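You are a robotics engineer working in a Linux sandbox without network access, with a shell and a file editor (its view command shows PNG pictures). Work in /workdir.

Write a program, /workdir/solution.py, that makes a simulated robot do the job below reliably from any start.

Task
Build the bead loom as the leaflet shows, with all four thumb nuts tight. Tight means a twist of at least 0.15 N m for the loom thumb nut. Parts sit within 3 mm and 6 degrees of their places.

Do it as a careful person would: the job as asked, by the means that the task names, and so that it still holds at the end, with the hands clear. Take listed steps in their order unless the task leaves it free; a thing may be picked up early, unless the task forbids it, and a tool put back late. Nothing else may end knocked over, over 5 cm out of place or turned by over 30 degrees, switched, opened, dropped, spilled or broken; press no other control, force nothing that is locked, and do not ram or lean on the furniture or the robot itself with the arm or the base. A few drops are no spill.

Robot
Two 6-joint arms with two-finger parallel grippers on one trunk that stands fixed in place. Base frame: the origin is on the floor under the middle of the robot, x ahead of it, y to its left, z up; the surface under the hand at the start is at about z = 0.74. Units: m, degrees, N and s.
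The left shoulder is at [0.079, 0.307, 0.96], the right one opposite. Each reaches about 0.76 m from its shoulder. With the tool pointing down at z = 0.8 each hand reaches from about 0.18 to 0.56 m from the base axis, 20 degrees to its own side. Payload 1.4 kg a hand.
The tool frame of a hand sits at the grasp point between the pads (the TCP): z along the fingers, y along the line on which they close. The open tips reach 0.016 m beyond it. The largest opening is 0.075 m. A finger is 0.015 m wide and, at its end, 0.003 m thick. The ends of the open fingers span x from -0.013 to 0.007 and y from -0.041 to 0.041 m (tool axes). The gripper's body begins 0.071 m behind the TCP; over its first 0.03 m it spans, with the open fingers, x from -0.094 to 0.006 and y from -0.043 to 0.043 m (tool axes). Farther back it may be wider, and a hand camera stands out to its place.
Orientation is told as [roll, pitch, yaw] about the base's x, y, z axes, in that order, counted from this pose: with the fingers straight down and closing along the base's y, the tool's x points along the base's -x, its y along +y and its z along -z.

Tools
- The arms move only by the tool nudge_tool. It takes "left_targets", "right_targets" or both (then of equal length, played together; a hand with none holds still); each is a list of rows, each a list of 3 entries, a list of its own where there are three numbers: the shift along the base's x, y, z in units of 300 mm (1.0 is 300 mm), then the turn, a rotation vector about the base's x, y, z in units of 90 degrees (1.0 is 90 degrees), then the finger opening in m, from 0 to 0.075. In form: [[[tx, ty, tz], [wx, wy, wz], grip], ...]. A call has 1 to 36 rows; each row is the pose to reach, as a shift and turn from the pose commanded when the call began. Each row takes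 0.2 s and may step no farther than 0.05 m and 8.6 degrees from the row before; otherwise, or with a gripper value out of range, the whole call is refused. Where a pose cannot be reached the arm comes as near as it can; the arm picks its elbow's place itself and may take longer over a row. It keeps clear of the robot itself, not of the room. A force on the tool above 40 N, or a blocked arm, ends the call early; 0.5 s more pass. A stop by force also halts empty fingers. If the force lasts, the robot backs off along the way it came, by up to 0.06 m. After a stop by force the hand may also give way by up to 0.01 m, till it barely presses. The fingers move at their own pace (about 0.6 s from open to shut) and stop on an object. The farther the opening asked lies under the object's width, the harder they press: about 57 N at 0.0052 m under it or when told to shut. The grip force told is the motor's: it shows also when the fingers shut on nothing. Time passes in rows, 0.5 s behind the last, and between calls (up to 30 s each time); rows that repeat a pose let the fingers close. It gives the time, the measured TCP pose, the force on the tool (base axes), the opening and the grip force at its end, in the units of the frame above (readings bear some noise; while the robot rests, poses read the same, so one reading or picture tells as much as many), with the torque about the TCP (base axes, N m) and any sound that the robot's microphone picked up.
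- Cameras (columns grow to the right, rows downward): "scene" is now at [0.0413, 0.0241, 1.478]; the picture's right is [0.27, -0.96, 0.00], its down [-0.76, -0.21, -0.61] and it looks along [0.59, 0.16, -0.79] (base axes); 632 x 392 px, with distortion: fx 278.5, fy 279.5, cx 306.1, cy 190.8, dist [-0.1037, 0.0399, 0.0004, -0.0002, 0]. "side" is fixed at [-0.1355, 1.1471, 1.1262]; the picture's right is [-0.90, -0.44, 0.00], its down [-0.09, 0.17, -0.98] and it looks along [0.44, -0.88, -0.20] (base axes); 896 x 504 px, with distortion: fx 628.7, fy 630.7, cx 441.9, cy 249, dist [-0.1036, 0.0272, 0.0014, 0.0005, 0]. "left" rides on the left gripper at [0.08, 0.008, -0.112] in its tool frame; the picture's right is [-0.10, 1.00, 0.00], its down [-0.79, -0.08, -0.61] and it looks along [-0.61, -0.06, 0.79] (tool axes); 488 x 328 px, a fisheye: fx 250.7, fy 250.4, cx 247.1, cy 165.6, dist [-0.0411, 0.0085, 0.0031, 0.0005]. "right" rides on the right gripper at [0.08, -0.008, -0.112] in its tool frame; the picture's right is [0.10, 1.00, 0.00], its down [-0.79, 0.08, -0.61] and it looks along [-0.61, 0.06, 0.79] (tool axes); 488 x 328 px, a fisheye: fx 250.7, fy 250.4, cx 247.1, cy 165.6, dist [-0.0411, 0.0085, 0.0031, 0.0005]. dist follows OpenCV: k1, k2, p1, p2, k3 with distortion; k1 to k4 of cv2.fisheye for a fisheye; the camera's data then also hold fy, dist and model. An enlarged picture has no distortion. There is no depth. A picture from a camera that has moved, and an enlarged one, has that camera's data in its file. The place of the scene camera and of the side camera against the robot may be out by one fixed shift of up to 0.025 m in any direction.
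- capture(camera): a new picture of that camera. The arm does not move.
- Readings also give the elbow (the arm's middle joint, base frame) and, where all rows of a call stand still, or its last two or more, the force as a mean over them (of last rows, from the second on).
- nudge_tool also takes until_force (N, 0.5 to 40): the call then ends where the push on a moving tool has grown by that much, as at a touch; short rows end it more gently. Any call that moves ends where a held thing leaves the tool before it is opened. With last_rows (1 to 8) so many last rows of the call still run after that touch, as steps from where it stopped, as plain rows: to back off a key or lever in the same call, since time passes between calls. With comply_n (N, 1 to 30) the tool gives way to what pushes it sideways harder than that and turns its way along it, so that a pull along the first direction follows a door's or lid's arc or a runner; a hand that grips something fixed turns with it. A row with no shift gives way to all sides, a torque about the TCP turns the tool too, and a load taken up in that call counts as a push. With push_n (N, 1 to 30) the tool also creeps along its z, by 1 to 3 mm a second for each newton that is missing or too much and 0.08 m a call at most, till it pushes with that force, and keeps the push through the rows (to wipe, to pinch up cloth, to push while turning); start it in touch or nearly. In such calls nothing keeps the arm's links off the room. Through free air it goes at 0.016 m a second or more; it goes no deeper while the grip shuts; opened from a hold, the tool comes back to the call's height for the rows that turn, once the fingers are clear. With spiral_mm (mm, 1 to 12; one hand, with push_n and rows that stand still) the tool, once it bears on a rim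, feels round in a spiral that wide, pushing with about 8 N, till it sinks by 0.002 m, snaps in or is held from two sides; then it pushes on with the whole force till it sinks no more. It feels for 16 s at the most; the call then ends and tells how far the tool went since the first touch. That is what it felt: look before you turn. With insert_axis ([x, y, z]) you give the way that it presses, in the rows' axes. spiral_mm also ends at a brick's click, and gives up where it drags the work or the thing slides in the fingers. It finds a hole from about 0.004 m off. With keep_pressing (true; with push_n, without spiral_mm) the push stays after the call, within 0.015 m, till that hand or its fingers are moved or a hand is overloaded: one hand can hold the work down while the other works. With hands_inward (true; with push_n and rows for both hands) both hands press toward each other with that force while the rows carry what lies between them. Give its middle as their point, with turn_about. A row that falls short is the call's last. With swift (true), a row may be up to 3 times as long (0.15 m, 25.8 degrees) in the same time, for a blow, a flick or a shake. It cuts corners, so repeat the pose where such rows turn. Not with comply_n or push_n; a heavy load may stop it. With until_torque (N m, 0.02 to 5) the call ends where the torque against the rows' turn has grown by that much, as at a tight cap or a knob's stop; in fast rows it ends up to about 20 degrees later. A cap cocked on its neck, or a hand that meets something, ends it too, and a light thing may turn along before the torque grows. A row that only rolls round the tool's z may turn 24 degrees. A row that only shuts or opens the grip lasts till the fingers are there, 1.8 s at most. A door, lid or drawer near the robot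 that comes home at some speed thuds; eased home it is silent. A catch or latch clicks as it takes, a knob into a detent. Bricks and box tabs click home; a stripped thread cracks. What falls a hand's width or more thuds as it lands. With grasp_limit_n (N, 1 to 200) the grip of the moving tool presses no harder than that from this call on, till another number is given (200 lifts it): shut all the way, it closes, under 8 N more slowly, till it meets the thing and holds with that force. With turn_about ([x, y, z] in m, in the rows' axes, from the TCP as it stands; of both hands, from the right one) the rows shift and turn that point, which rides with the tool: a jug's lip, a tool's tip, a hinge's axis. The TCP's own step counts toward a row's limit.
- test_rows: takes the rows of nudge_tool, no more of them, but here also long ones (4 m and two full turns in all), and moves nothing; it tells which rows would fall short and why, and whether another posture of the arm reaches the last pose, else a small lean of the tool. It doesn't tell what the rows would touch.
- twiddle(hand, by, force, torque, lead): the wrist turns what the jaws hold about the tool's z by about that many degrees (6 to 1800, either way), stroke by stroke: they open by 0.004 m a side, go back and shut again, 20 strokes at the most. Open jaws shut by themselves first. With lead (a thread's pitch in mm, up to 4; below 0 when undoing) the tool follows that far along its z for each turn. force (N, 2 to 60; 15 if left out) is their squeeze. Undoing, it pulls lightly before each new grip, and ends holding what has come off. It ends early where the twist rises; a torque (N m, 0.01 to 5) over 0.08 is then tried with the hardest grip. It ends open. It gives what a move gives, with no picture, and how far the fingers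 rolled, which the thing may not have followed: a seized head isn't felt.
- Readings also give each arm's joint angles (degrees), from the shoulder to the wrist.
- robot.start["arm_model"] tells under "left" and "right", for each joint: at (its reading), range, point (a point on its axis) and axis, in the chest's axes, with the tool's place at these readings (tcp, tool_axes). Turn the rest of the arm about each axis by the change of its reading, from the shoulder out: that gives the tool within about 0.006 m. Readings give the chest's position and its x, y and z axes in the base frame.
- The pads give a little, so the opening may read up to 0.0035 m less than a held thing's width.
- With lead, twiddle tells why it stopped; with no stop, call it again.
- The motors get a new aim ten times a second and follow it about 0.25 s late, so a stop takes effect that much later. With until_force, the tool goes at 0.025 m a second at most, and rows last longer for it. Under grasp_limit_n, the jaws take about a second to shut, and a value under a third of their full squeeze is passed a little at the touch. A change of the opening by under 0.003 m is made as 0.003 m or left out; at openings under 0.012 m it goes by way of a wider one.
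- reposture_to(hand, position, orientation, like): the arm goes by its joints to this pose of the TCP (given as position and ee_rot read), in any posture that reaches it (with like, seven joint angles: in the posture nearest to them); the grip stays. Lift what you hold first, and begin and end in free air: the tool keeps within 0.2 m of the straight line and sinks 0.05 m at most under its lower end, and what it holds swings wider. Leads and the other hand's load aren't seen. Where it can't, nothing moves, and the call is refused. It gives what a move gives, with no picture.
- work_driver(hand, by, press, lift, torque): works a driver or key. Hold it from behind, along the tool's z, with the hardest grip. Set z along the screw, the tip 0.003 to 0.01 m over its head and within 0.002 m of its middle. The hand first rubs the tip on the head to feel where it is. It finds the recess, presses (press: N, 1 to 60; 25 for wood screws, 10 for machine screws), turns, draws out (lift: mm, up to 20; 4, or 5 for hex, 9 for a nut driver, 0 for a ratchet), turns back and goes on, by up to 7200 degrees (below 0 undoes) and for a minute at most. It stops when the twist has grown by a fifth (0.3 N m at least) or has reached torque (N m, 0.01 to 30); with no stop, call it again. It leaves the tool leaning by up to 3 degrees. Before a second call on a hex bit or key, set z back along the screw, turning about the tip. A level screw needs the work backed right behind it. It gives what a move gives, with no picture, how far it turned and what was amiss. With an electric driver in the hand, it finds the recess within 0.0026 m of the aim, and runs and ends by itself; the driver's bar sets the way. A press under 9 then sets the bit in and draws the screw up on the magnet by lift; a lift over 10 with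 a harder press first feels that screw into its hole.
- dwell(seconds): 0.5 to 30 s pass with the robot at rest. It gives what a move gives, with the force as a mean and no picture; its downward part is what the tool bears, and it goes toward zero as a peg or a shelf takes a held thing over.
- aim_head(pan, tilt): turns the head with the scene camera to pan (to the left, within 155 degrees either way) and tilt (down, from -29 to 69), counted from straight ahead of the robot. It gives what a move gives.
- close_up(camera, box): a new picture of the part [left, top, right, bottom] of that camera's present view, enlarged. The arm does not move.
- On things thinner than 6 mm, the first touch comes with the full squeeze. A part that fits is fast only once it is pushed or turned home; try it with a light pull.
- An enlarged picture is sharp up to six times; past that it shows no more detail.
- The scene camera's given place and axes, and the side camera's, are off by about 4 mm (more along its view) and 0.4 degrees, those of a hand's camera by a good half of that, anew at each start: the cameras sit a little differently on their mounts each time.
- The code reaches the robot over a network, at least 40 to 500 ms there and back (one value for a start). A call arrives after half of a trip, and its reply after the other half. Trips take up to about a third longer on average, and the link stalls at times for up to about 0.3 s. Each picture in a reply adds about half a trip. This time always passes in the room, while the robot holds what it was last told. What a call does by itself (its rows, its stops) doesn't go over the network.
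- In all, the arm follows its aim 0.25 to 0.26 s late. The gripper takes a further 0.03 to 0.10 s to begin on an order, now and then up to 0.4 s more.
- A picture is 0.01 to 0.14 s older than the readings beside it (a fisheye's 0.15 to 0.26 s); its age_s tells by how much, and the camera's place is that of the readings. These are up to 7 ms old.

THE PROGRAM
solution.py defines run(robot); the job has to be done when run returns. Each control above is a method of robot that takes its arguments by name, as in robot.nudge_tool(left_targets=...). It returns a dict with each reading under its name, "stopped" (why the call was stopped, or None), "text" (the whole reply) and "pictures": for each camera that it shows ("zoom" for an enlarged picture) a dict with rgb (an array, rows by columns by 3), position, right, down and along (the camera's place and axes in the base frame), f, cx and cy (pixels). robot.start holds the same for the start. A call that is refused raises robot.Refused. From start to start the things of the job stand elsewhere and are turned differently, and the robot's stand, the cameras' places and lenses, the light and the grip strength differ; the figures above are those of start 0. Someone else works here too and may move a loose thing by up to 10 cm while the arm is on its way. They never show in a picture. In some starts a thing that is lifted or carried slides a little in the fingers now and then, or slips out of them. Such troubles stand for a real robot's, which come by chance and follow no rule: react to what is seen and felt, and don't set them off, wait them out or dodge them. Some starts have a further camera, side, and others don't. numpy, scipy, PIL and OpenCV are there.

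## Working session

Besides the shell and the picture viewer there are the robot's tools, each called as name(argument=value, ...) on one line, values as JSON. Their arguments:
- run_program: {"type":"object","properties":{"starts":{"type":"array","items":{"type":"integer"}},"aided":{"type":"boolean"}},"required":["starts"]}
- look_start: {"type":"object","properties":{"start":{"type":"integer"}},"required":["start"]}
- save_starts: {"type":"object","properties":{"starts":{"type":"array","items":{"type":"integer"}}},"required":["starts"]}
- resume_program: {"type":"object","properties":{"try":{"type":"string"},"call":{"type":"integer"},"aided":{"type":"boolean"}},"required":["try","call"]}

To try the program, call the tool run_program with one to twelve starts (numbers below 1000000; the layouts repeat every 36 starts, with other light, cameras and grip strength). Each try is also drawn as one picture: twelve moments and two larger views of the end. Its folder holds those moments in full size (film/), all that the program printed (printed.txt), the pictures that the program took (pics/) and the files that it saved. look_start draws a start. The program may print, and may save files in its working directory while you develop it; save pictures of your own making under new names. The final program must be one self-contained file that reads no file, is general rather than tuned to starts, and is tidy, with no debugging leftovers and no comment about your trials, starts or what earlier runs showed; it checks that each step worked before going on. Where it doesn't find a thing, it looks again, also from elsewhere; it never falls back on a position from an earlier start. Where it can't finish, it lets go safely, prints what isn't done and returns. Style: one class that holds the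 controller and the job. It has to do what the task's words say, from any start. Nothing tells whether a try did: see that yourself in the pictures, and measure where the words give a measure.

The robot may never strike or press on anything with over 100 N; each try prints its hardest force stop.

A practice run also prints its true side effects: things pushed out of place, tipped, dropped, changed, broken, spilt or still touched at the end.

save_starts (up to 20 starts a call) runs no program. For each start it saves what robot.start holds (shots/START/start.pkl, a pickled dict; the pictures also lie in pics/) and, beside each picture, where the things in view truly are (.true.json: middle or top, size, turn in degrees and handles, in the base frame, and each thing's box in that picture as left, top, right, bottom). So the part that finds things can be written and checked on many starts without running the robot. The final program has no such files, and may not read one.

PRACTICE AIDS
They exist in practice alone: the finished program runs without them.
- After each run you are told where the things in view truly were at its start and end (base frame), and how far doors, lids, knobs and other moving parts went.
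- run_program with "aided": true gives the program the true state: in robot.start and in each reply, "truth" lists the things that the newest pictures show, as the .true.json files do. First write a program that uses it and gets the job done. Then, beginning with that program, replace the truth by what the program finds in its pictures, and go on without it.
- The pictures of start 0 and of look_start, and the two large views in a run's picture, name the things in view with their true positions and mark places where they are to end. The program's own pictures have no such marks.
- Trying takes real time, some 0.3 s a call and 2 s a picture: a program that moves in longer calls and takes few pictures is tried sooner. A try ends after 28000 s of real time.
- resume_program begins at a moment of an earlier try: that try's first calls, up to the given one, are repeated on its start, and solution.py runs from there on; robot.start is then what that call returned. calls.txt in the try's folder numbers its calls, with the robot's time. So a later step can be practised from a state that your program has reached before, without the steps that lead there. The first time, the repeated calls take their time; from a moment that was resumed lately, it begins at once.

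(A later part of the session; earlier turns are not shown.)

```bash
cd /workdir; cat src/e_plan.py
```

```text
# ----------------------------------------------------------------------------------------- arms
# Joint angles: shoulder yaw, shoulder pitch, elbow, wrist pitch, wrist swing, roll. An arm is a
# record with its side, its calibration (error), and a local correction from the last look (drift).

DOWN = np.diag([-1., 1, -1, 1])
UPPER_ARM, FOREARM, WRIST, TOOL = .264, np.array([.245, 0, .06]), .0741, np.array([.044, 0, .1662])
JOINT_LIMITS = np.array([[-100, 100], [-80, 110], [33, 165], [-84, 84], [-84, 84], [-113, 113]])
JOINT_FRICTION = np.array([.13, .42, .21, .23, .18, .17])


def shoulder(side):
    return np.array([.06, .3 * side, .96])


def forward(side, q):
    yaw, pitch, elbow, wrist, swing, roll = np.moveaxis(q, -1, 0)
    T = pose(position=shoulder(side)) @ turn(Z, yaw) @ at_mm(20, 0, 0) @ turn(Y, pitch) @ pose(position=Z * UPPER_ARM)
    T = T @ turn(Y, elbow - 90) @ pose(position=FOREARM) @ turn(Y, wrist - 90) @ pose(position=-Z * WRIST)
    return T @ turn(X, swing) @ turn(Z, roll) @ DOWN @ pose(position=TOOL)


def inverse(side, T):
    """The joint angles for tool poses; the elbow comes out straight where a pose is too far."""
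    w = point(T, -TOOL) - shoulder(side)
    yaw = np.arctan2(w[..., 1], w[..., 0])
    M = turn(Z, -yaw / DEG) @ T @ DOWN
    lean = np.arctan2(M[..., 0, 2], M[..., 2, 2])
    out, up = np.hypot(w[..., 0], w[..., 1]) - .02 + WRIST * np.sin(lean), w[..., 2] + WRIST * np.cos(lean)
    lower = norm(FOREARM)
    bend = np.arccos(np.clip((out ** 2 + up ** 2 - UPPER_ARM ** 2 - lower ** 2) / (2 * UPPER_ARM * lower), -1, 1))
    pitch = np.arctan2(out, up) - np.arctan2(lower * np.sin(bend), UPPER_ARM + lower * np.cos(bend))
    elbow = bend + np.arctan2(FOREARM[2], FOREARM[0])
    swing, roll = -np.arcsin(np.clip(M[..., 1, 2], -1, 1)), np.arctan2(M[..., 1, 0], M[..., 1, 1])
    return np.stack([yaw, pitch, elbow, lean + np.pi - pitch - elbow, swing, roll], -1) / DEG


def calibrated(side, q, error):
    return shifted(forward(side, q + error[:6]), error[6:9] * MM)


def tool_at(arm, q):
    """Where the tool truly is at these readings."""
    return arm.drift @ calibrated(arm.side, q, arm.error)


def joints_for(arm, T):
    """The readings at which the tool truly is at T."""
    q = inverse(arm.side, shifted(inv(arm.drift) @ T, -arm.error[6:9] * MM))
    return q - arm.error[:6]


def strain(q):
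    """A cost that grows toward the joints' limits and is infinite beyond them."""
    margin = np.minimum(q - JOINT_LIMITS[:, 0], JOINT_LIMITS[:, 1] - q)
    return np.where(margin.min(-1) < 0, np.inf, (np.clip(1 - margin / 18, 0, 1) ** 2).sum(-1))


def calibrate(arm):
    """Fits the joints' offsets and the arm's place to all its sightings."""
    q, seen, roots = (np.array(column) for column in zip(*arm.sightings))
    usual = np.array([1.2, 1.2, 1.2, 4, 4, 4, 15, 15, 10])

    def misfit(error):
        T = calibrated(arm.side, q, error)
        turns = Rotation.from_matrix(seen[:, :3, :3] @ np.swapaxes(T[:, :3, :3], 1, 2)).as_rotvec()
        steps = np.c_[seen[:, :3, 3] - T[:, :3, 3], turns]
        return np.r_[error / usual, (roots @ steps[..., None]).ravel()]

    arm.error = least_squares(misfit, arm.error, loss="soft_l1", x_scale=usual).x


def sighting(q, T, information):
    """A look's verdict on the tool's pose, weighted by what it showed and by what the model leaves out."""
    values, vectors = np.linalg.eigh(information * np.outer(spread(1, .3), spread(1, .3)))
    values = np.maximum(values, 0)
    return q, T, np.sqrt(values / (1 + values))[:, None] * vectors.T / spread(1, .3)


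# ------------------------------------------------------------------------------------- planning

CELL = .002
GRID = np.stack(np.meshgrid(np.arange(.1, 1, CELL), np.arange(-.8, .8, CELL), [BOARD_TOP], indexing="ij"), -1)[:, :, 0]
MARGINS = ((1, np.inf), (2, 1.5), (3, .5), (5, .2))  # cells to keep around obstacles, and the cost of not doing so
DETOUR = 3.
STUD_OPENING, NUT_OPENING = .03, .032


def cells_of(points):
    index = np.rint((points[..., :2] - GRID[0, 0, :2]) / CELL).astype(int)
    return np.clip(index[..., 0], 0, GRID.shape[0] - 1), np.clip(index[..., 1], 0, GRID.shape[1] - 1)


def paint(heights, solids):
    """Raises the height map to the tops of the solids."""
    for body in solids:
        rows, columns = cells_of(np.array([body.points.min(0), body.points.max(0)]))
        window = np.s_[rows[0]:rows[1] + 1, columns[0]:columns[1] + 1]
        slope = np.where(np.abs(body.planes[:, 2]) < 1e-6, 1e-6, body.planes[:, 2])
        z = -(GRID[window][..., :2] @ body.planes[:, :2].T + body.planes[:, 3]) / slope
        top, bottom = z[..., slope > 0].min(-1), z[..., slope < 0].max(-1)
        heights[window] = np.maximum(heights[window], np.where(top >= bottom, top, 0))


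def obstacles(scene, without=None):
    """The height of all that stands on the table, plain and with each of the margins around it."""
    heights = np.where(scene.cloth, TABLE_TOP + .04, TABLE_TOP).astype(np.float32)
    heights[inside_board(scene.board, GRID) > -MM] = BOARD_TOP
    heights[GRID[..., 1] < scene.board[1, 3] - BOARD_LENGTH / 2 - .17] = 2
    paint(heights, solids_of(scene, without)[len(BOARD.solids):])
    if scene.leaflet is not None:
        paint(heights, placed(shape(solids=[solid([(x, y, z) for x in (-212, 212) for y, z in
                                                   ((0, 0), (150, 260), (250, 0))])]), scene.leaflet).solids)
    return Record(heights=heights, widened=[widened(heights, cells) for cells, _ in MARGINS])


def crowding(around, points):
    """The cost of each set of points for being near obstacles."""
    cells, z = cells_of(points), points[..., 2] - .8 * MM
    cost = np.zeros(points.shape[:-2])
    for heights, (_, penalty) in zip(around.widened, MARGINS):
        cost += np.where((z < heights[cells]).any(-1), penalty, 0)
    return cost


def way_out(tools, rise):
    """From grasps: up between the neighbours, then back along the fingers."""
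    closing = tools[..., :3, 1]
    raised = shifted(tools, rise * unit(Z - closing * closing[..., 2:]))
    return [tools, raised, shifted(raised, -.035 * tools[..., :3, 2])]


def pose_costs(arm, way):
    """The cost of tool poses for their slant and for the strain on the arm along their way."""
    slant, askew = angle(way[0][:, :3, 2], -Z), np.abs(90 - angle(way[0][:, :3, 1], Z))
    cost = np.where((slant < 66) & (askew < 42), .6 * (slant / 45) ** 2 + .3 * (askew / 30) ** 2, np.inf)
    i = np.flatnonzero(np.isfinite(cost))
    cost[i] += np.max([strain(joints_for(arm, tools[i])) for tools in way], axis=0, initial=0)
    for T in arm.mishaps:
        apart = ((way[0][i, :3] - T[:3]) ** 2 / [.4, .4, .4, .03 ** 2]).sum((1, 2))
        cost[i] += 1.5 * np.exp(-apart)
    return cost


def way_crowding(around, way, openings):
    return np.max([crowding(around, apply(tools, hand_points(openings))) for tools in way], axis=0)


def best_grasps(arm, k, T, around, way_from, rooms, among=None):
    """For each of the kind's grasps, the best of the part's same-looking poses to use it on.

    rooms lists how far the fingers stand open, as shares of the grasp's usual room, with a cost for each.
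    """
    g = k.grasps
    among = np.arange(len(g.tools)) if among is None else among
    poses = T @ k.same
    way = way_from((poses[:, None] @ g.tools[among]).reshape(-1, 4, 4))
    reach = pose_costs(arm, way).reshape(len(poses), len(among))
    best = Record(costs=np.full(len(g.tools), np.inf), poses=np.zeros_like(g.tools), openings=g.widths.copy())
    for turns in np.argsort(reach, axis=0):
        for share, extra in rooms:
            least = reach[turns, np.arange(len(among))] + extra
            j = np.flatnonzero(least < best.costs[among])
            if len(j):
                i, openings = among[j], np.minimum(g.widths[among[j]] + 2 * share * g.rooms[among[j]], .075)
                costs = least[j] + way_crowding(around, [tools[turns[j] * len(among) + j] for tools in way[:2]], openings)
                better = costs < best.costs[i]
                i = i[better]
                best.costs[i], best.poses[i], best.openings[i] = costs[better], poses[turns[j][better]], openings[better]
    return best


def rise_for(scene, k, T):
    """How far a part has to go straight up to come free."""
    points = apply(inv(scene.base) @ T, k.shape.edges[::5, :3])
    on_loom = (np.abs(points[:, :2].mean(0)) < [.15, .092]).all()
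    return max(.02, .083 - points[:, 2].min()) if on_loom else .02


def pick_options(arm, scene, k, T, around, among=None):
    rise = rise_for(scene, k, T)
    return best_grasps(arm, k, T, around, lambda tools: way_out(tools, rise), ((1, 0), (.55, .5)), among)


def rough_picks(arm, scene, k, T, around, picks):
    """Adds grasps that meet a small part askew, so that it has to turn into line as the fingers close."""
    middle, across_part = point(T, k.middle), np.flatnonzero(k.grasps.widths < .03)
    for yaw in (0, -15, 15, -30, 30) if k.round_about is not Z else (0,):
        for roll in (0, -15, 15, -30, 30):
            nudge = turn(Z, yaw) @ turn(T[:3, 0] if k.round_about is not Z else unit(np.cross(T[:3, 2] + MM, Z)), roll)
            turned = shifted(nudge @ shifted(T, -middle), middle)
            other = best_grasps(arm, k, turned, around, lambda tools: way_out(tools, .02), ((1.2, 0), (.85, .5)),
                                across_part if abs(yaw) > 20 or roll else None)
            costs = other.costs + 1 + (yaw / 20) ** 2 + (roll / 18) ** 2
            better = costs < picks.costs
            picks.costs[better], picks.poses[better] = costs[better], other.poses[better]
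            picks.openings[better] = other.openings[better]


def place_options(arm, scene, k, place, around):
    """The grasps with which a part can be put in that place. A strong slant blurs what the camera sees of it."""
    lift = scene.base[:3, 2] * (k.entry + .006)
    seats = best_grasps(arm, k, scene.base @ k.places[place], around, lambda tools: [tools, shifted(tools, lift)], ((.6, 0),))
    seats.costs += (angle((seats.poses @ k.grasps.tools)[:, :3, 2], -Z) / 38) ** 4
    return seats


def set_down_attitudes(k, rest, i):
    """Poses in which grasp i can leave the part in that rest at height zero, each with a cost."""
    up, tolerance = rest
    G, seen = k.grasps.tools[i], set()
    for u in k.same[:, :3, :3] @ up:
        key = tuple(np.round(u @ G[:3, :3], 2))
        if abs(key[1]) < .1 and key[2] < -.1 and key not in seen:
            seen.add(key)
            for lean in np.unique(-np.sign(key[0]) * tolerance * np.array([0, .5, 1])):
                T = aligning(u, Z) @ turn(G[:3, 1], lean)
                T = shifted(T, -point(T, k.middle) * [1, 1, 0] - Z * apply(T, k.shape.edges[:, :3])[:, 2].min())
                if apply(T @ G, hand_points(k.grasps.widths[i]))[:, 2].min() > 1.2 * MM:
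                    yield T, abs(lean) / 20 + .6 * (angle((T @ G)[:3, 2], -Z) / 45) ** 2


def free_room(scene, around, keep_clear):
    """How far each cell is from anything but bare board, or anything but bare table beside the board."""
    local = np.abs(apply(inv(scene.board), GRID.reshape(-1, 3))).reshape(GRID.shape)
    beside = scene.table & (local[..., 0] < BOARD_LENGTH / 2 + .11) & (local[..., 1] < BOARD_WIDTH / 2 + .02)
    levels = (np.abs(around.heights - BOARD_TOP) < 1e-4, beside & (around.heights < TABLE_TOP + 1e-4))
    return sum(cv2.distanceTransform((level & ~keep_clear).astype(np.uint8), cv2.DIST_L2, 3) for level in levels) * CELL


def set_downs(arm, k, picks, rest, around, room, most):
    """The best few moves that leave the part in that rest on a free spot, unlike each other."""
    g = k.grasps
    ways = sorted(((picks.costs[i] + g.costs[i] + cost, i, T) for i in np.flatnonzero(np.isfinite(picks.costs))
                   for T, cost in set_down_attitudes(k, rest, i)), key=lambda way: way[0])[:6]
    spots = np.dstack([GRID[..., :2], around.heights])[::10, ::10][room[::10, ::10] > .016]
    out = norm((spots - shoulder(arm.side))[:, :2], axis=1)
    spots, out = spots[(out > .25) & (out < .56)], out[(out > .25) & (out < .56)]
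    yaws, options = turn(Z, np.arange(0, 360, 15)), []
    for cost, i, T in ways:
        goals = shifted((yaws @ T)[:, None], spots).reshape(-1, 4, 4)
        outline = k.shape.edges[::max(1, len(k.shape.edges) // 40), :3]
        free = room[cells_of(apply(goals, outline))].min(1)
        costs = cost + np.tile(((out - .39) / .15) ** 2, len(yaws)) + np.clip(1 - free / .035, 0, 1) * 1.5
        costs, goals = costs[free > .007], goals[free > .007]
        way = way_out(goals @ g.tools[i], .02)
        costs += pose_costs(arm, way) - .6 * (angle((T @ g.tools[i])[:3, 2], -Z) / 45) ** 2
        j = np.argsort(costs)[:300]
        costs = costs[j] + way_crowding(around, [way[0][j]], g.widths[i] + 2 * g.rooms[i])
        options += [(c, i, goal) for c, goal in zip(costs, goals[j]) if np.isfinite(c)]
    moves = []
    for cost, i, goal in sorted(options, key=lambda option: option[0]):
        if all(norm(step_to(goal @ g.tools[i], other.goal @ g.tools[other.grasp]) / spread(90, 40)) > 1 for other in moves):
            moves.append(Record(arm=arm, grasp=i, start=picks.poses[i], opening=picks.openings[i], goal=goal,
                                place=None, cost=cost))
        if len(moves) == most:
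            break
    return moves


def plan_move(arms, scene, part, places, keep_clear, detours=3):
    """The next move that takes the part toward one of the places: there, or to a spot on the way."""
    k, around = KINDS[part.kind], obstacles(scene, part)
    seats = {(arm.name, place): place_options(arm, scene, k, place, around) for arm in arms for place in places}
    room = free_room(scene, around, keep_clear)

    def search(T, left, may_stay):
        moves = [Record(cost=np.inf)]
        picks = {arm.name: pick_options(arm, scene, k, T, around) for arm in arms}
        for arm in arms:
            pick = picks[arm.name]
            for place in places:
                seat = seats[arm.name, place]
                costs = pick.costs + seat.costs + k.grasps.costs
                i = costs.argmin()
                moves.append(Record(arm=arm, grasp=i, start=pick.poses[i], opening=pick.openings[i],
                                    goal=seat.poses[i], place=place, cost=costs[i]))
        now = rest_of(k, T)
        if left == detours > 0 and k.size < .03 and min(pick.costs.min() for pick in picks.values()) > 3:
            for arm in arms:
                rough_picks(arm, scene, k, T, around, picks[arm.name])
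        for rest in range(now + may_stay):
            if left and min(move.cost for move in moves) > (DETOUR + 1.5) * (rest + 1) + 1:
                ways = [move for arm in arms for move in set_downs(arm, k, picks[arm.name], k.rests[rest], around, room, 3)]
                for move in sorted(ways, key=lambda way: way.cost)[:4 if rest == 0 else 2]:
                    move.cost += DETOUR + search(move.goal, left - 1, rest == 0 and rest < now).cost
                    moves.append(move)
        return min(moves, key=lambda move: move.cost)

    return search(part.T, detours, True)


def footprint(s, poses, margin):
    """The cells within margin of the ground that a shape covers on a straight way through these poses."""
    cells = np.stack(cells_of(apply(np.array(poses), s.edges[:, :3]).reshape(-1, 3))[::-1], -1)
    mask = cv2.fillConvexPoly(np.zeros(GRID.shape[:2], np.uint8), cv2.convexHull(cells.astype(np.int32)), 1)
    return widened(mask, round(margin / CELL)) > 0


def loom_zone(base):
    """Where nothing should be set down: close to the loom or behind it."""
    return footprint(BASE, [base, shifted(base, .3 * X)], .025)


def farthest_reach(base):
    """How far the nearer arm has to reach for the hardest place, counted as for a nut."""
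    places = apply(base, np.c_[STUDS + [PEG, RING], np.zeros(6)] * MM)
    out = np.min([norm((places - shoulder(side))[:, :2], axis=1) for side in (-1, 1)], axis=0)
    return max(out[:4].max(), out[4:].max() - .035)


def plan_base(scene):
    """Where the base has to go for all its places to be in reach, its way there, and the parts in that way."""
    rim = scene.board[0, 3] - BOARD_WIDTH / 2
    heading = turn(Z, 90 * np.sign(scene.base[1, 0]))
    loose = [(part, cells_of(apply(part.T, KINDS[part.kind].shape.edges[::3, :3])))
             for part in scene.parts if part.place is None]
    options = []
    for x in np.arange(.435, .49, .01):
        for y in np.arange(-.06, .061, .01):
            goal = shifted(heading, [x, y, BOARD_TOP])
            if farthest_reach(goal) < .523:
                sweep = footprint(BASE, [scene.base, goal], .01) & ~footprint(BASE, [scene.base], .004)
                sweep |= footprint(BASE, [goal], .014)
                in_way = [part for part, cells in loose if sweep[cells].any()]
                overhang = max(rim - apply(goal, np.c_[STUDS, np.zeros(4)] * MM)[:, 0].min(), rim + .04 - x, 0)
                cost = (max(farthest_reach(goal) - .49, 0) / .02) ** 2 + (overhang / .01) ** 2
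                cost += sum(1 + 25 * KINDS[part.kind].size for part in in_way) + 3 * norm(step_to(scene.base, goal)[:3])
                options.append(Record(goal=goal, sweep=sweep, in_way=in_way, cost=cost))
    return min(options, key=lambda option: option.cost)


def plan_aside(arms, scene, part, shift):
    """The move that takes a part out of the base's way, to a spot from which it can go on later."""
    k, around = KINDS[part.kind], obstacles(scene, part)
    keep_clear = widened(shift.sweep.astype(np.uint8), 5).astype(bool) | loom_zone(shift.goal)
    room, now = free_room(scene, around, keep_clear), rest_of(k, part.T)
    moves = [Record(cost=np.inf)]
    for arm in arms:
        picks = pick_options(arm, scene, k, part.T, around)
        if picks.costs.min() > 3 and k.size < .03:
            rough_picks(arm, scene, k, part.T, around, picks)
        for rest in range(now + 1):
            for move in set_downs(arm, k, picks, k.rests[rest], around, room, 2):
                there = Record(**{**vars(part), "T": move.goal})
                later = Record(**{**vars(scene), "base": shift.goal, "parts": [p for p in scene.parts if p is not part]})
                onward = plan_move(arms, later, there, range(len(k.places)), keep_clear, 0).cost
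                move.cost += min(onward, DETOUR + 4) + DETOUR * rest
                moves.append(move)
    return min(moves, key=lambda move: move.cost)


def over_stud(base, stud, height, depth, yaws, tilt):
    """Tool poses that close on a stud's axis at that height, with the tips depth beyond it (mm)."""
    centre = point(base, np.r_[stud, height] * MM)
    return shifted(turn(Z, yaws) @ turn(Y, -tilt) @ DOWN, centre) @ pose(position=Z * depth * MM - FINGERTIP)


def plan_handles(arms, scene, goal):
    """For each arm, the grasp on one of the two nearer studs by which it carries the base."""
    def where(stud):
        return point(scene.base, np.r_[stud, 0] * MM)

    pair = min((STUDS[:2], STUDS[2:]), key=lambda studs: where(np.mean(studs, axis=0))[0])
    around, grasps = obstacles(scene), []
    square = np.arctan(-scene.base[0, 0] / scene.base[1, 0]) / DEG
    for arm in arms:
        stud = max(pair, key=lambda stud: arm.side * where(stud)[1])
        yaws = square - arm.side * np.arange(-10, 41, 10)
        tools = np.vstack([over_stud(scene.base, stud, height, depth, yaws, tilt)
                           for height, depth in ((50, 10), (68, 6), (74, 4)) for tilt in range(0, 61, 5)])
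        way, later = way_out(tools, .03), way_out(goal @ inv(scene.base) @ tools, .03)
        costs = pose_costs(arm, way + later) + way_crowding(around, way[:1], STUD_OPENING) + 20 * tools[:, 2, 3]
        grasps.append(tools[costs.argmin()] if np.isfinite(costs.min()) else None)
    return grasps


def lifted_base(T, hands, base):
    """A pose of the base, raised and tipped up behind so that its feet clear the board's rim though it sags."""
    between = point(T @ inv(base), hands)
    tipped = turn(Y, -40 * (T[0, 3] - between[0])) @ shifted(T, -between)
    return shifted(tipped, between + .013 * Z)


def plan_strokes(arms, scene, nut):
    """The arm and the longest clockwise run of tool poses in which its fingers can turn the nut."""
    around, yaws = obstacles(scene, nut), np.arange(180, -181, -5)
    options = []
    for arm in arms:
        for tilt in range(0, 41, 5):
            tools = over_stud(scene.base, STUDS[nut.place], 74.5 + tilt / 20, 6, yaws, tilt)
            costs = pose_costs(arm, way_out(tools, .015)[:2]) + way_crowding(around, [tools], NUT_OPENING)
            free = np.r_[False, np.isfinite(costs) & (joints_for(arm, tools)[:, 2] > 38), False]
            for first, last in np.flatnonzero(np.diff(free)).reshape(-1, 2):
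                spare = max(0, last - first - 37) // 2
                run = np.s_[first + spare:last - spare]
                options.append((40 / len(tools[run]) * 4 + costs[run].mean(), arm, tools[run]))
    return min(options, key=lambda option: option[0], default=(0, None, ()))[1:]


def spaced(side, stops, shift=.042, degrees=7.2):
    """Rows of joint angles that lead through the stops in steps no longer than these."""
    rows = []
    for a, b in zip(stops, stops[1:]):
        T = forward(side, np.linspace(a, b, 13))
        turns = Rotation.from_matrix(T[1:, :3, :3] @ np.swapaxes(T[:-1, :3, :3], 1, 2)).magnitude() / DEG
        longest = max(norm(np.diff(T[:, :3, 3], axis=0), axis=1).max() / shift, turns.max() / degrees)
        rows += list(np.linspace(a, b, int(12 * longest) + 2)[1:])
    return np.array(rows)


def straight(start, goal, shift):
    """Poses on the straight way to goal, at most that shift apart."""
    step = step_to(start, goal)
    n = int(max(norm(step[:3]) / shift, norm(step[3:]) / DEG / 6)) + 1
    return np.array([moved(start, step * (i + 1) / n) for i in range(n)])


def raised(arm, T, points, level, pull):
    """Joint angles that lift the points to that level, nearer to the shoulder by pull or as far as needed."""
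    lift = level - apply(T, points)[:, 2].min()
    inward = unit((shoulder(arm.side) - T[:3, 3]) * [1, 1, 0])
    if lift <= 0:
        return joints_for(arm, T)
    q = joints_for(arm, shifted(T, Z * lift + np.outer(pull + np.arange(0, .2, .01), inward)))
    return np.clip(q[np.argmax(q[:, 2] > 38)], *JOINT_LIMITS.T)


def route(arm, around, q, goal, points):
    """Stops on a way to the goal on which the points, given in the tool's frame, stay well above everything."""
    options = []
    for pull in (0, .05, .1):
        for level in np.arange(.85, 1, .03):
            stops = [q, *[raised(arm, T, points, level, pull) for T in (tool_at(arm, q), goal)], joints_for(arm, goal)]
            way = apply(tool_at(arm, np.vstack([q, spaced(arm.side, stops, .01, 3)])), points)
            gaps = (way[..., 2] - around.widened[-1][cells_of(way)]).min(1)
            wanted = np.min([gaps[end] - .002 + .4 * norm(way - way[end], axis=-1).min(1) for end in (0, -1)], axis=0)
            options.append(((np.minimum(wanted, .02) - gaps).max(), stops))
            if options[-1][0] <= 0:
                return stops
    return min(options, key=lambda option: option[0])[1]
```

```bash
cd /workdir; cat src/d_scene.py
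```

```text
# ------------------------------------------------------------------------------ reading the table

PIXEL = .0008
CERTAIN = .75  # the merit from which a part counts as surely found


def tiles_around(picture, middle):
    """Six parts of the head camera's picture that together show the table around middle."""
    tiles = []
    for xs in ((-.25, .03), (-.01, .32)):
        for ys in ((-.55, -.16), (-.2, .2), (.16, .55)):
            c = apply(inv(camera_pose(picture)), [(middle[0] + x, middle[1] + y, BOARD_TOP) for x in xs for y in ys])
            flat = c[:, :2] / c[:, 2:]
            r2 = (flat ** 2).sum(1, keepdims=True)
            pixels = flat * (1 + picture["dist"][0] * r2 + picture["dist"][1] * r2 ** 2) * picture["f"]
            pixels = np.clip(pixels + [picture["cx"], picture["cy"]], 0, picture["rgb"].shape[1::-1])
            tiles.append([*pixels.min(0).tolist(), *pixels.max(0).tolist()])
    return tiles


def overhead_view(pictures, camera, middle):
    """Joins enlarged pictures into one that looks straight down from the same place on the table around middle."""
    f = (camera[2, 3] - BOARD_TOP) / PIXEL
    T = pose(np.array([-Y, -X, -Z]).T, camera[:3, 3])
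    centre = (np.array([middle[1] + .6, middle[0] + .35]) - camera[1::-1, 3]) / PIXEL
    size = (int(1.2 / PIXEL), int(.62 / PIXEL))
    total, weight = np.zeros(size[::-1] + (3,), np.float32), np.full(size[::-1], 1e-6, np.float32)
    to_rays = inv([[f, 0, centre[0]], [0, f, centre[1]], [0, 0, 1]])
    for picture in pictures:
        K = np.array([[picture["f"], 0, picture["cx"]], [0, picture["f"], picture["cy"]], [0, 0, 1]])
        rows, columns = (np.minimum(np.arange(n), np.arange(n)[::-1]) for n in picture["rgb"].shape[:2])
        fade = np.minimum(rows[:, None], columns).astype(np.float32) ** 2
        fade *= picture["rgb"].any(-1)
        warp = K @ camera[:3, :3].T @ T[:3, :3] @ to_rays
        fade = cv2.warpPerspective(fade, warp, size, flags=cv2.INTER_LINEAR | cv2.WARP_INVERSE_MAP)
        rgb = cv2.warpPerspective(picture["rgb"], warp, size, flags=cv2.INTER_CUBIC | cv2.WARP_INVERSE_MAP)
        total += rgb * fade[..., None]
        weight += fade
    view = make_view((total / weight[..., None]).astype(np.uint8), f, centre, T)
    view.tone[widened((weight < 1).astype(np.uint8), 4) > 0] = np.nan
    return view


def find_board(view):
    """The grey board on the wooden table."""
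    cell = 4
    warmth = cv2.resize(view.tone[..., 2] + view.tone[..., 1] / 2, None, fx=1 / cell, fy=1 / cell,
                        interpolation=cv2.INTER_AREA)
    warmth = np.clip(np.nan_to_num(warmth, nan=np.nanmedian(warmth)), *np.nanpercentile(warmth, [15, 70]))
    size = (np.array([BOARD_LENGTH, BOARD_WIDTH]) / PIXEL / cell).astype(int)
    outer, middle, inner = (cv2.boxFilter(warmth, -1, tuple(size + grow), normalize=False) for grow in (24, 0, -24))
    contrast = (outer - middle) / (np.prod(size + 24) - np.prod(size))
    contrast -= (middle - inner) / (np.prod(size) - np.prod(size - 24))
    row, column = np.unravel_index(contrast.argmax(), contrast.shape)
    guess = shifted(turn(Z, -90), unproject(view, [column * cell, row * cell], BOARD_TOP))
    trials = [shifted(guess, Z * dz) @ turn(Z, yaw) for dz in np.arange(-30, 31, 6) * MM for yaw in np.arange(-6, 6.1, .5)]
    starts = [T for _, T in slide(view, BOARD, trials, 40, scale=3)[:3]]
    fits = [fit([view], BOARD, guess, spread(30, (.25, .25, 5)), start=T) for T in starts]
    return max(fits, key=lambda found: found.gain)


def inside_board(board, points):
    """How far within the board's rim each point lies; below zero outside it."""
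    local = np.abs((points[..., :2] - board[:2, 3]) @ board[:2, :2])
    return np.minimum(BOARD_LENGTH / 2 - local[..., 0], BOARD_WIDTH / 2 - local[..., 1])


def floor_under(scene, points):
    """The height of the table, the board or the base's top under each point."""
    z = TABLE_TOP + np.clip(3 * inside_board(scene.board, points), 0, BOARD_TOP - TABLE_TOP)
    local = apply(inv(scene.base), points)
    return np.where((np.abs(local[:, :2]) < [.148, .09]).all(1), points[:, 2] - local[:, 2] + 16 * MM, z)


def colour_masks(view, board):
    """Which pixels of the overhead view show which colour, judged against the board's grey felt."""
    log = np.log(cv2.GaussianBlur(view.rgb, (0, 0), 1).astype(np.float32) + 8)
    felt = np.zeros(log.shape[:2], np.uint8)
    corners = [(x * .38, y * .14, 0) for x, y in ((-1, -1), (1, -1), (1, 1), (-1, 1))]
    cv2.fillConvexPoly(felt, project(view, apply(board, corners)).astype(np.int32), 1)
    seen = view.rgb.any(-1)
    samples = log[(felt > 0) & seen][::20]
    warmth = samples[:, 0] - samples[:, 2]
    log -= np.median(samples[warmth < np.median(warmth)], axis=0)
    warm, pink = log[..., 0] - log[..., 2], (log[..., 0] + log[..., 2]) / 2 - log[..., 1]
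    beige = (pink > -.14) & (pink < -.015) & seen
    table = np.median(warm[(felt == 0) & beige & (warm > .2)])
    bluer, cooler = log[..., 2] - background(log[..., 2]), background(warm) - warm
    pale = (np.abs(pink) < .07) & (warm > -.05) & (warm < table - .05)
    return dict(wood=beige & (warm > table + .11), brown=(pink > .01) & (pink < .16) & (warm > .22),
                pink=(pink > .25) & (warm > .15), purple=(pink > .15) & (warm < .15),
                brass=without_specks((pink < -.15) & (warm > .25), 3), teal=(pink < -.06) & (warm < -.08),
                white=pale & ((bluer > .25) | (cooler > .07) & (warm > .05) & (bluer > -.4)),
                table=beige & (warm > .17))


def background(values):
    """The median of the surroundings, about a hand's width across."""
    small = np.clip(values[::4, ::4] * 80 + 128, 0, 255).astype(np.uint8)
    return (cv2.resize(cv2.medianBlur(small, 21), values.shape[::-1]).astype(np.float32) - 128) / 80


def widened(values, cells):
    return cv2.dilate(values, cv2.getStructuringElement(cv2.MORPH_ELLIPSE, (2 * cells + 1,) * 2))


def without_specks(mask, width):
    return cv2.morphologyEx(mask.astype(np.uint8), cv2.MORPH_OPEN, np.ones((width, width))) > 0


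def large_patches(mask, area):
    """Only those patches of the mask that cover more than that area."""
    _, labels, stats, _ = cv2.connectedComponentsWithStats(without_specks(mask, 5).astype(np.uint8))
    large = stats[:, cv2.CC_STAT_AREA] * PIXEL ** 2 > area
    large[0] = False
    return cv2.dilate(large[labels].astype(np.uint8), np.ones((9, 9))) > 0


def silhouette(view, s, T, low=(0, 0), size=None):
    """The pixels that a shape covers, in the window of that size whose corner is at low."""
    mask = np.zeros(view.rgb.shape[:2] if size is None else size[::-1], np.uint8)
    for body in s.solids:
        pixels = np.rint(np.clip(project(view, apply(T, body.points)) - low, -9e3, 9e3)).astype(np.int32)
        cv2.fillConvexPoly(mask, cv2.convexHull(pixels), 1)
    return mask > 0


def colour_overlap(view, k, T, mask, covered):
    """How well (0 to 1) the part's silhouette agrees with the pixels of its colours around it."""
    pixels = project(view, apply(T, k.shape.edges[:, :3]))
    low = np.clip(pixels.min(0) - 10, 0, np.array(mask.shape[::-1]) - 1).astype(int)
    high = np.clip(pixels.max(0) + 10, low + 1, mask.shape[::-1]).astype(int)
    window = np.s_[low[1]:high[1], low[0]:high[0]]
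    own = silhouette(view, k.shape, T, low, high - low)
    near = (cv2.dilate(own.astype(np.uint8), np.ones((13, 13))) > 0) & ~covered[window]
    own, coloured = own & near, mask[window] & near
    both = (own & coloured).sum()
    return both / (coloured.sum() + 30) * min(1., 2 * both / (own.sum() + 30))


def colour_seeds(view, k, masks, covered, most):
    """Places and headings where the part's colours show in the right pattern, likeliest first."""
    cell = 4
    small = {name: cv2.GaussianBlur(cv2.resize((masks[name] & ~covered).astype(np.float32), None, fx=1 / cell,
                                               fy=1 / cell, interpolation=cv2.INTER_AREA), (0, 0), 1.3)
             for name in k.colours}
    yaws = np.arange(0, 180, min(10., .2 / k.size)) if len(k.probes) > 1 else np.zeros(1)
    best = np.zeros_like(small[k.colours[0]])
    heading = np.zeros_like(best)
    for yaw in yaws:
        way = -np.array([np.sin(yaw * DEG), np.cos(yaw * DEG)]) * MM / PIXEL / cell
        match = np.mean([np.sqrt(np.roll(small[name], np.rint(-x * way[::-1]).astype(int), (0, 1)))
                         for x, name in k.probes], axis=0) ** 2
        heading[match > best] = yaw
        best = np.maximum(best, match)
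    seeds = []
    while len(seeds) < most and best.max() > .15:
        row, column = (int(i) for i in np.unravel_index(best.argmax(), best.shape))
        seeds.append((unproject(view, (np.array([column, row]) + .5) * cell, BOARD_TOP + k.middle[2]), heading[row, column]))
        way = np.array([np.sin(heading[row, column] * DEG), np.cos(heading[row, column] * DEG)]) * k.size * .7
        ends = [tuple(int(i) for i in (column, row) + side * way / PIXEL / cell) for side in (-1, 1)]
        cv2.line(best, *ends, 0, 9)
    return seeds


def landed(k, T, eye, level):
    """The pose slid along the line of sight until the part's lowest point is at that level."""
    ray = point(T, k.middle) - eye
    return shifted(T, ray / ray[2] * (level - (k.shape.edges[:, :3] @ T[2, :3]).min() - T[2, 3]))


def ground_at(scene, k, middle):
    """The levels on which a part there may lie, lowest first, and the direction of a rim that it may lean on."""
    levels = [TABLE_TOP, BOARD_TOP, point(scene.base, Z * 16 * MM)[2]]
    for upper, T, half in ((2, scene.base, (.15, .092)), (1, scene.board, (BOARD_LENGTH / 2, BOARD_WIDTH / 2))):
        within = half - np.abs(point(inv(T), middle)[:2])
        if within.min() > k.size + .008:
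            return [levels[upper]], None
        if within.min() > -k.size - .008 and (upper == 1 or within.min() > -k.size / 2):
            return levels[upper - 1:upper + 1], T[:3, 1 - within.argmin()]
    return levels[:1], None


def unsteadiness(scene, k, T):
    """How far the pose is from resting: sunk into the floor, or with its middle outside its feet."""
    points = apply(T, k.shape.edges[:, :3])
    gaps = points[:, 2] - floor_under(scene, points)
    feet = cv2.convexHull((points[gaps < max(gaps.min() + MM, 3 * MM), :2] / MM).astype(np.float32))
    outside = -cv2.pointPolygonTest(feet, tuple(point(T, k.middle)[:2] / MM), True) * MM
    return max(0, outside) + max(0, abs(gaps.min()) - 4 * MM)


def ways_to_lie(scene, k, middle, yaw):
    """Groups of trial poses with their middle there, each with its level and its doubt about the lean."""
    levels, rim = ground_at(scene, k, middle)
    groups = [(level, [np.eye(4)], 1.5) for level in levels]
    if rim is not None:
        steepest = min(36, .7 / k.size + 10) if k.size < .1 else 4
        groups.append((levels[0], turn(rim, np.array([-3, -2, -1, 1, 2, 3]) * steepest / 3), 8))
    for up, _ in k.rests:
        if k.round_about is not None and abs(up @ k.round_about) > .5:
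            yaws = np.zeros(1)
        elif len(k.probes) == 1 or up is X:
            yaws = np.arange(0, 360 // (1 + (len(k.probes) > 1)), 20)
        else:
            yaws = yaw + np.linspace(-1, 1, 7) * min(18, .45 / k.size)
            yaws = np.r_[yaws, yaws + 180] if up is Y and len(k.same) == 2 else yaws
        for level, leans, doubt in groups:
            turns = (np.array(leans)[:, None] @ turn(Z, yaws) @ aligning(up, Z)).reshape(-1, 4, 4)
            yield shifted(turns, middle - point(turns, k.middle)), level, doubt


def fit_resting(view, k, T, level, doubt, others, scatter=4.):
    """Fits a part whose lowest point is at that level, with that doubt about its lean."""
    for _ in range(2):
        T = landed(k, T, view.T[:3, 3], level)
        found = fit([view], k.shape, T, spread((8, 8, 1.5), (doubt, doubt, 8)), others, scatter=scatter)
        T, scatter = found.T, 2
    return found


def identify(view, scene, k, middle, yaw, others, reach, overlap=lambda T: 1.):
    """The best-fitting way for such a part to lie near middle."""
    starts = []
    for trials, level, doubt in ways_to_lie(scene, k, middle, yaw):
        matches = slide(view, k.shape, [landed(k, T, view.T[:3, 3], level) for T in trials], reach, others)
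        rated = [(match * overlap(T) - min(.05, 5 * unsteadiness(scene, k, T)), T) for match, T in matches[:8]]
        rated.sort(key=lambda start: -start[0])
        starts += [(rating, T, level, doubt) for rating, T in rated[:1 + (doubt > 5)]]
    best = max(start[0] for start in starts)
    found = [fit_resting(view, k, *start[1:], others) for start in starts if start[0] >= best - .4 * abs(best)]
    most = max(result.count for result in found) + 5
    for result in found:
        edges = (result.score + 1.5 * result.gain / most) / 2
        result.merit = edges + overlap(result.T) / 2 - min(.2, 25 * unsteadiness(scene, k, result.T))
    return max(found, key=lambda result: result.merit)


def find_leaflet(view, board):
    """The leaflet's card, which stands behind the board; None if it does not show."""
    guess = board @ at_mm(0, 230, -10)
    T = slide(view, LEAFLET, [guess @ turn(Z, yaw) for yaw in np.arange(-30, 31)], 120, scale=3)[0][1]
    found = fit([view], LEAFLET, T, spread((10, 10, 1), (1, .2, 3)))
    return found.T if found.score > .2 else None


def find_base(view, board, wood):
    """The base, either way round, near the widest patch of wood."""
    patch = cv2.blur(wood[::4, ::4].astype(np.float32), (50, 50))
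    row, column = np.unravel_index(patch.argmax(), patch.shape)
    middle = shifted(board, unproject(view, [column * 4, row * 4], BOARD_TOP) - board[:3, 3])
    matches = slide(view, BASE, [middle @ turn(Z, yaw) for yaw in np.arange(0, 180, 1.5)], 90, scale=3)
    fits = [fit([view], BASE, T @ turn(Z, flip), spread((6, 6, 2), (1, 1, 3)))
            for _, T in matches[:2] for flip in (0, 180)]
    return max(fits, key=lambda found: found.gain)


def solids_of(scene, without=None):
    """The solids of the board, the base and the parts."""
    things = [(BOARD, shifted(scene.board, -2 * MM * Z)), (BASE, scene.base)]
    things += [(KINDS[part.kind].shape, part.T) for part in scene.parts if part is not without]
    return [body for s, T in things for body in placed(shape(solids=s.solids), T).solids]


def loom_shape(scene, without=None):
    """The base and the parts that sit on it, where they stand."""
    seated = [part for part in scene.parts if part.place is not None and part is not without]
    return join(placed(BASE, scene.base), *[placed(KINDS[part.kind].shape, part.T) for part in seated])


def scene_shape(scene, without=None):
    loose = [part for part in scene.parts if part.place is None and part is not without]
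    return join(placed(BOARD, scene.board), loom_shape(scene, without),
                *[placed(KINDS[part.kind].shape, part.T) for part in loose])


def move_loom(scene, base):
    for part in scene.parts:
        if part.place is not None:
            part.T = base @ inv(scene.base) @ part.T
    scene.base = base


def refit(view, s, T, deviation, yaws, reach):
    """Fits a large shape close to where it was or, failing that, turned by up to yaws and reach pixels away."""
    found = fit([view], s, T, deviation)
    if found.score < .42:
        matches = slide(view, s, T @ turn(Z, np.arange(-yaws, yaws + 1)), reach, scale=3)
        found = max([found] + [fit([view], s, T, deviation) for _, T in matches[:3]], key=lambda result: result.gain)
    return found


def follow_loom(view, scene):
    """Finds the board and the loom again; gives how clearly the loom showed."""
    board = refit(view, BOARD, scene.board, spread((5, 5, .05), (.01, .01, 1)), 8, 60)
    if board.score > .25 and norm(step_to(scene.board, board.T) / spread(1, .2)) > 1:
        scene.board = board.T
    loom = refit(view, placed(loom_shape(scene), inv(scene.base)), scene.base, spread((4, 4, .7), (.7, 1.5, 2)), 45, 300)
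    if loom.score > .25:
        move_loom(scene, loom.T)
    return loom.score


def still_there(view, scene, part, clarity):
    """Whether a known part shows where it was last seen or put. What a hand camera keeps missing is no part."""
    k = KINDS[part.kind]
    found = fit([view], k.shape, part.T, spread((1.5, 1.5, 1), 1.5), solids_of(scene, part), scatter=2)
    if part.place is not None:
        return found.score > .62 * clarity
    unmoved = found.score > max(.25, .8 * part.score) and norm(step_to(found.T, part.T)[:3]) < .003
    if unmoved and part.misses > 1:
        scene.foreign |= silhouette(view, k.shape, part.T)
    return unmoved and part.misses <= 1 and (part.merit > CERTAIN or part.misses > 0)


def covered_pixels(view, scene):
    """The pixels of an overhead view that show the known parts, or things that are no parts."""
    covered = scene.foreign.copy()
    if scene.leaflet is not None:
        covered |= widened(silhouette(view, LEAFLET, scene.leaflet).astype(np.uint8), 6) > 0
    for part in scene.parts:
        covered |= silhouette(view, KINDS[part.kind].shape, part.T)
    return covered


def find_parts(view, scene, masks, name):
    """Adds the parts of one kind that the scene lacks, as far as they show."""
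    k = KINDS[name]
    missing = len(k.places) - sum(part.kind == name for part in scene.parts)
    if not missing:
        return
    covered = covered_pixels(view, scene) | ("wood" in k.colours) & silhouette(view, BASE, scene.base)
    mask = np.any([masks[colour] for colour in k.colours], axis=0)
    others, found = solids_of(scene), []
    for middle, yaw in colour_seeds(view, k, masks, covered, missing + 9):
        if sum(result.merit > CERTAIN for result in found) < missing:
            result = identify(view, scene, k, middle, yaw, others, 20, lambda T: colour_overlap(view, k, T, mask, covered))
            twins = [other for other in found if norm(point(other.T, k.middle) - point(result.T, k.middle)) < .015]
            if all(result.merit > other.merit for other in twins):
                found = [other for other in found if not any(other is twin for twin in twins)] + [result]
    found.sort(key=lambda result: -result.merit)
    scene.parts += [Record(kind=name, T=result.T, score=result.score, merit=result.merit, place=None, misses=0)
                    for result in found[:missing] if result.merit > .5]


def first_scene(pictures, middle):
    """The board, the leaflet and the base, and the head camera's pose corrected so that the board lies level."""
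    head = camera_pose(pictures[0])
    seen = find_board(overhead_view(pictures, head, middle))
    board = shifted(turn(Z, np.arctan2(seen.T[1, 0], seen.T[0, 0]) / DEG), [*seen.T[:2, 3], BOARD_TOP])
    head = board @ inv(seen.T) @ head
    view = overhead_view(pictures, head, middle)
    masks = colour_masks(view, board)
    scene = Record(head=head, middle=middle, board=board, leaflet=find_leaflet(view, board), parts=[],
                   foreign=large_patches(masks["brass"], .002))
    scene.cloth, scene.table = (cv2.remap(mask.astype(np.uint8), project(view, GRID).astype(np.float32), None,
                                          cv2.INTER_NEAREST) > 0 for mask in (scene.foreign, masks["table"]))
    base = find_base(view, board, masks["wood"] & ~covered_pixels(view, scene))
    scene.base = base.T
    return scene if min(seen.score, base.score) > .25 else None


def add_new_parts(view, scene):
    masks = colour_masks(view, scene.board)
    for name in ("rail", "roller", "dish", "spool", "comb", "block", "nut"):
        find_parts(view, scene, masks, name)
```

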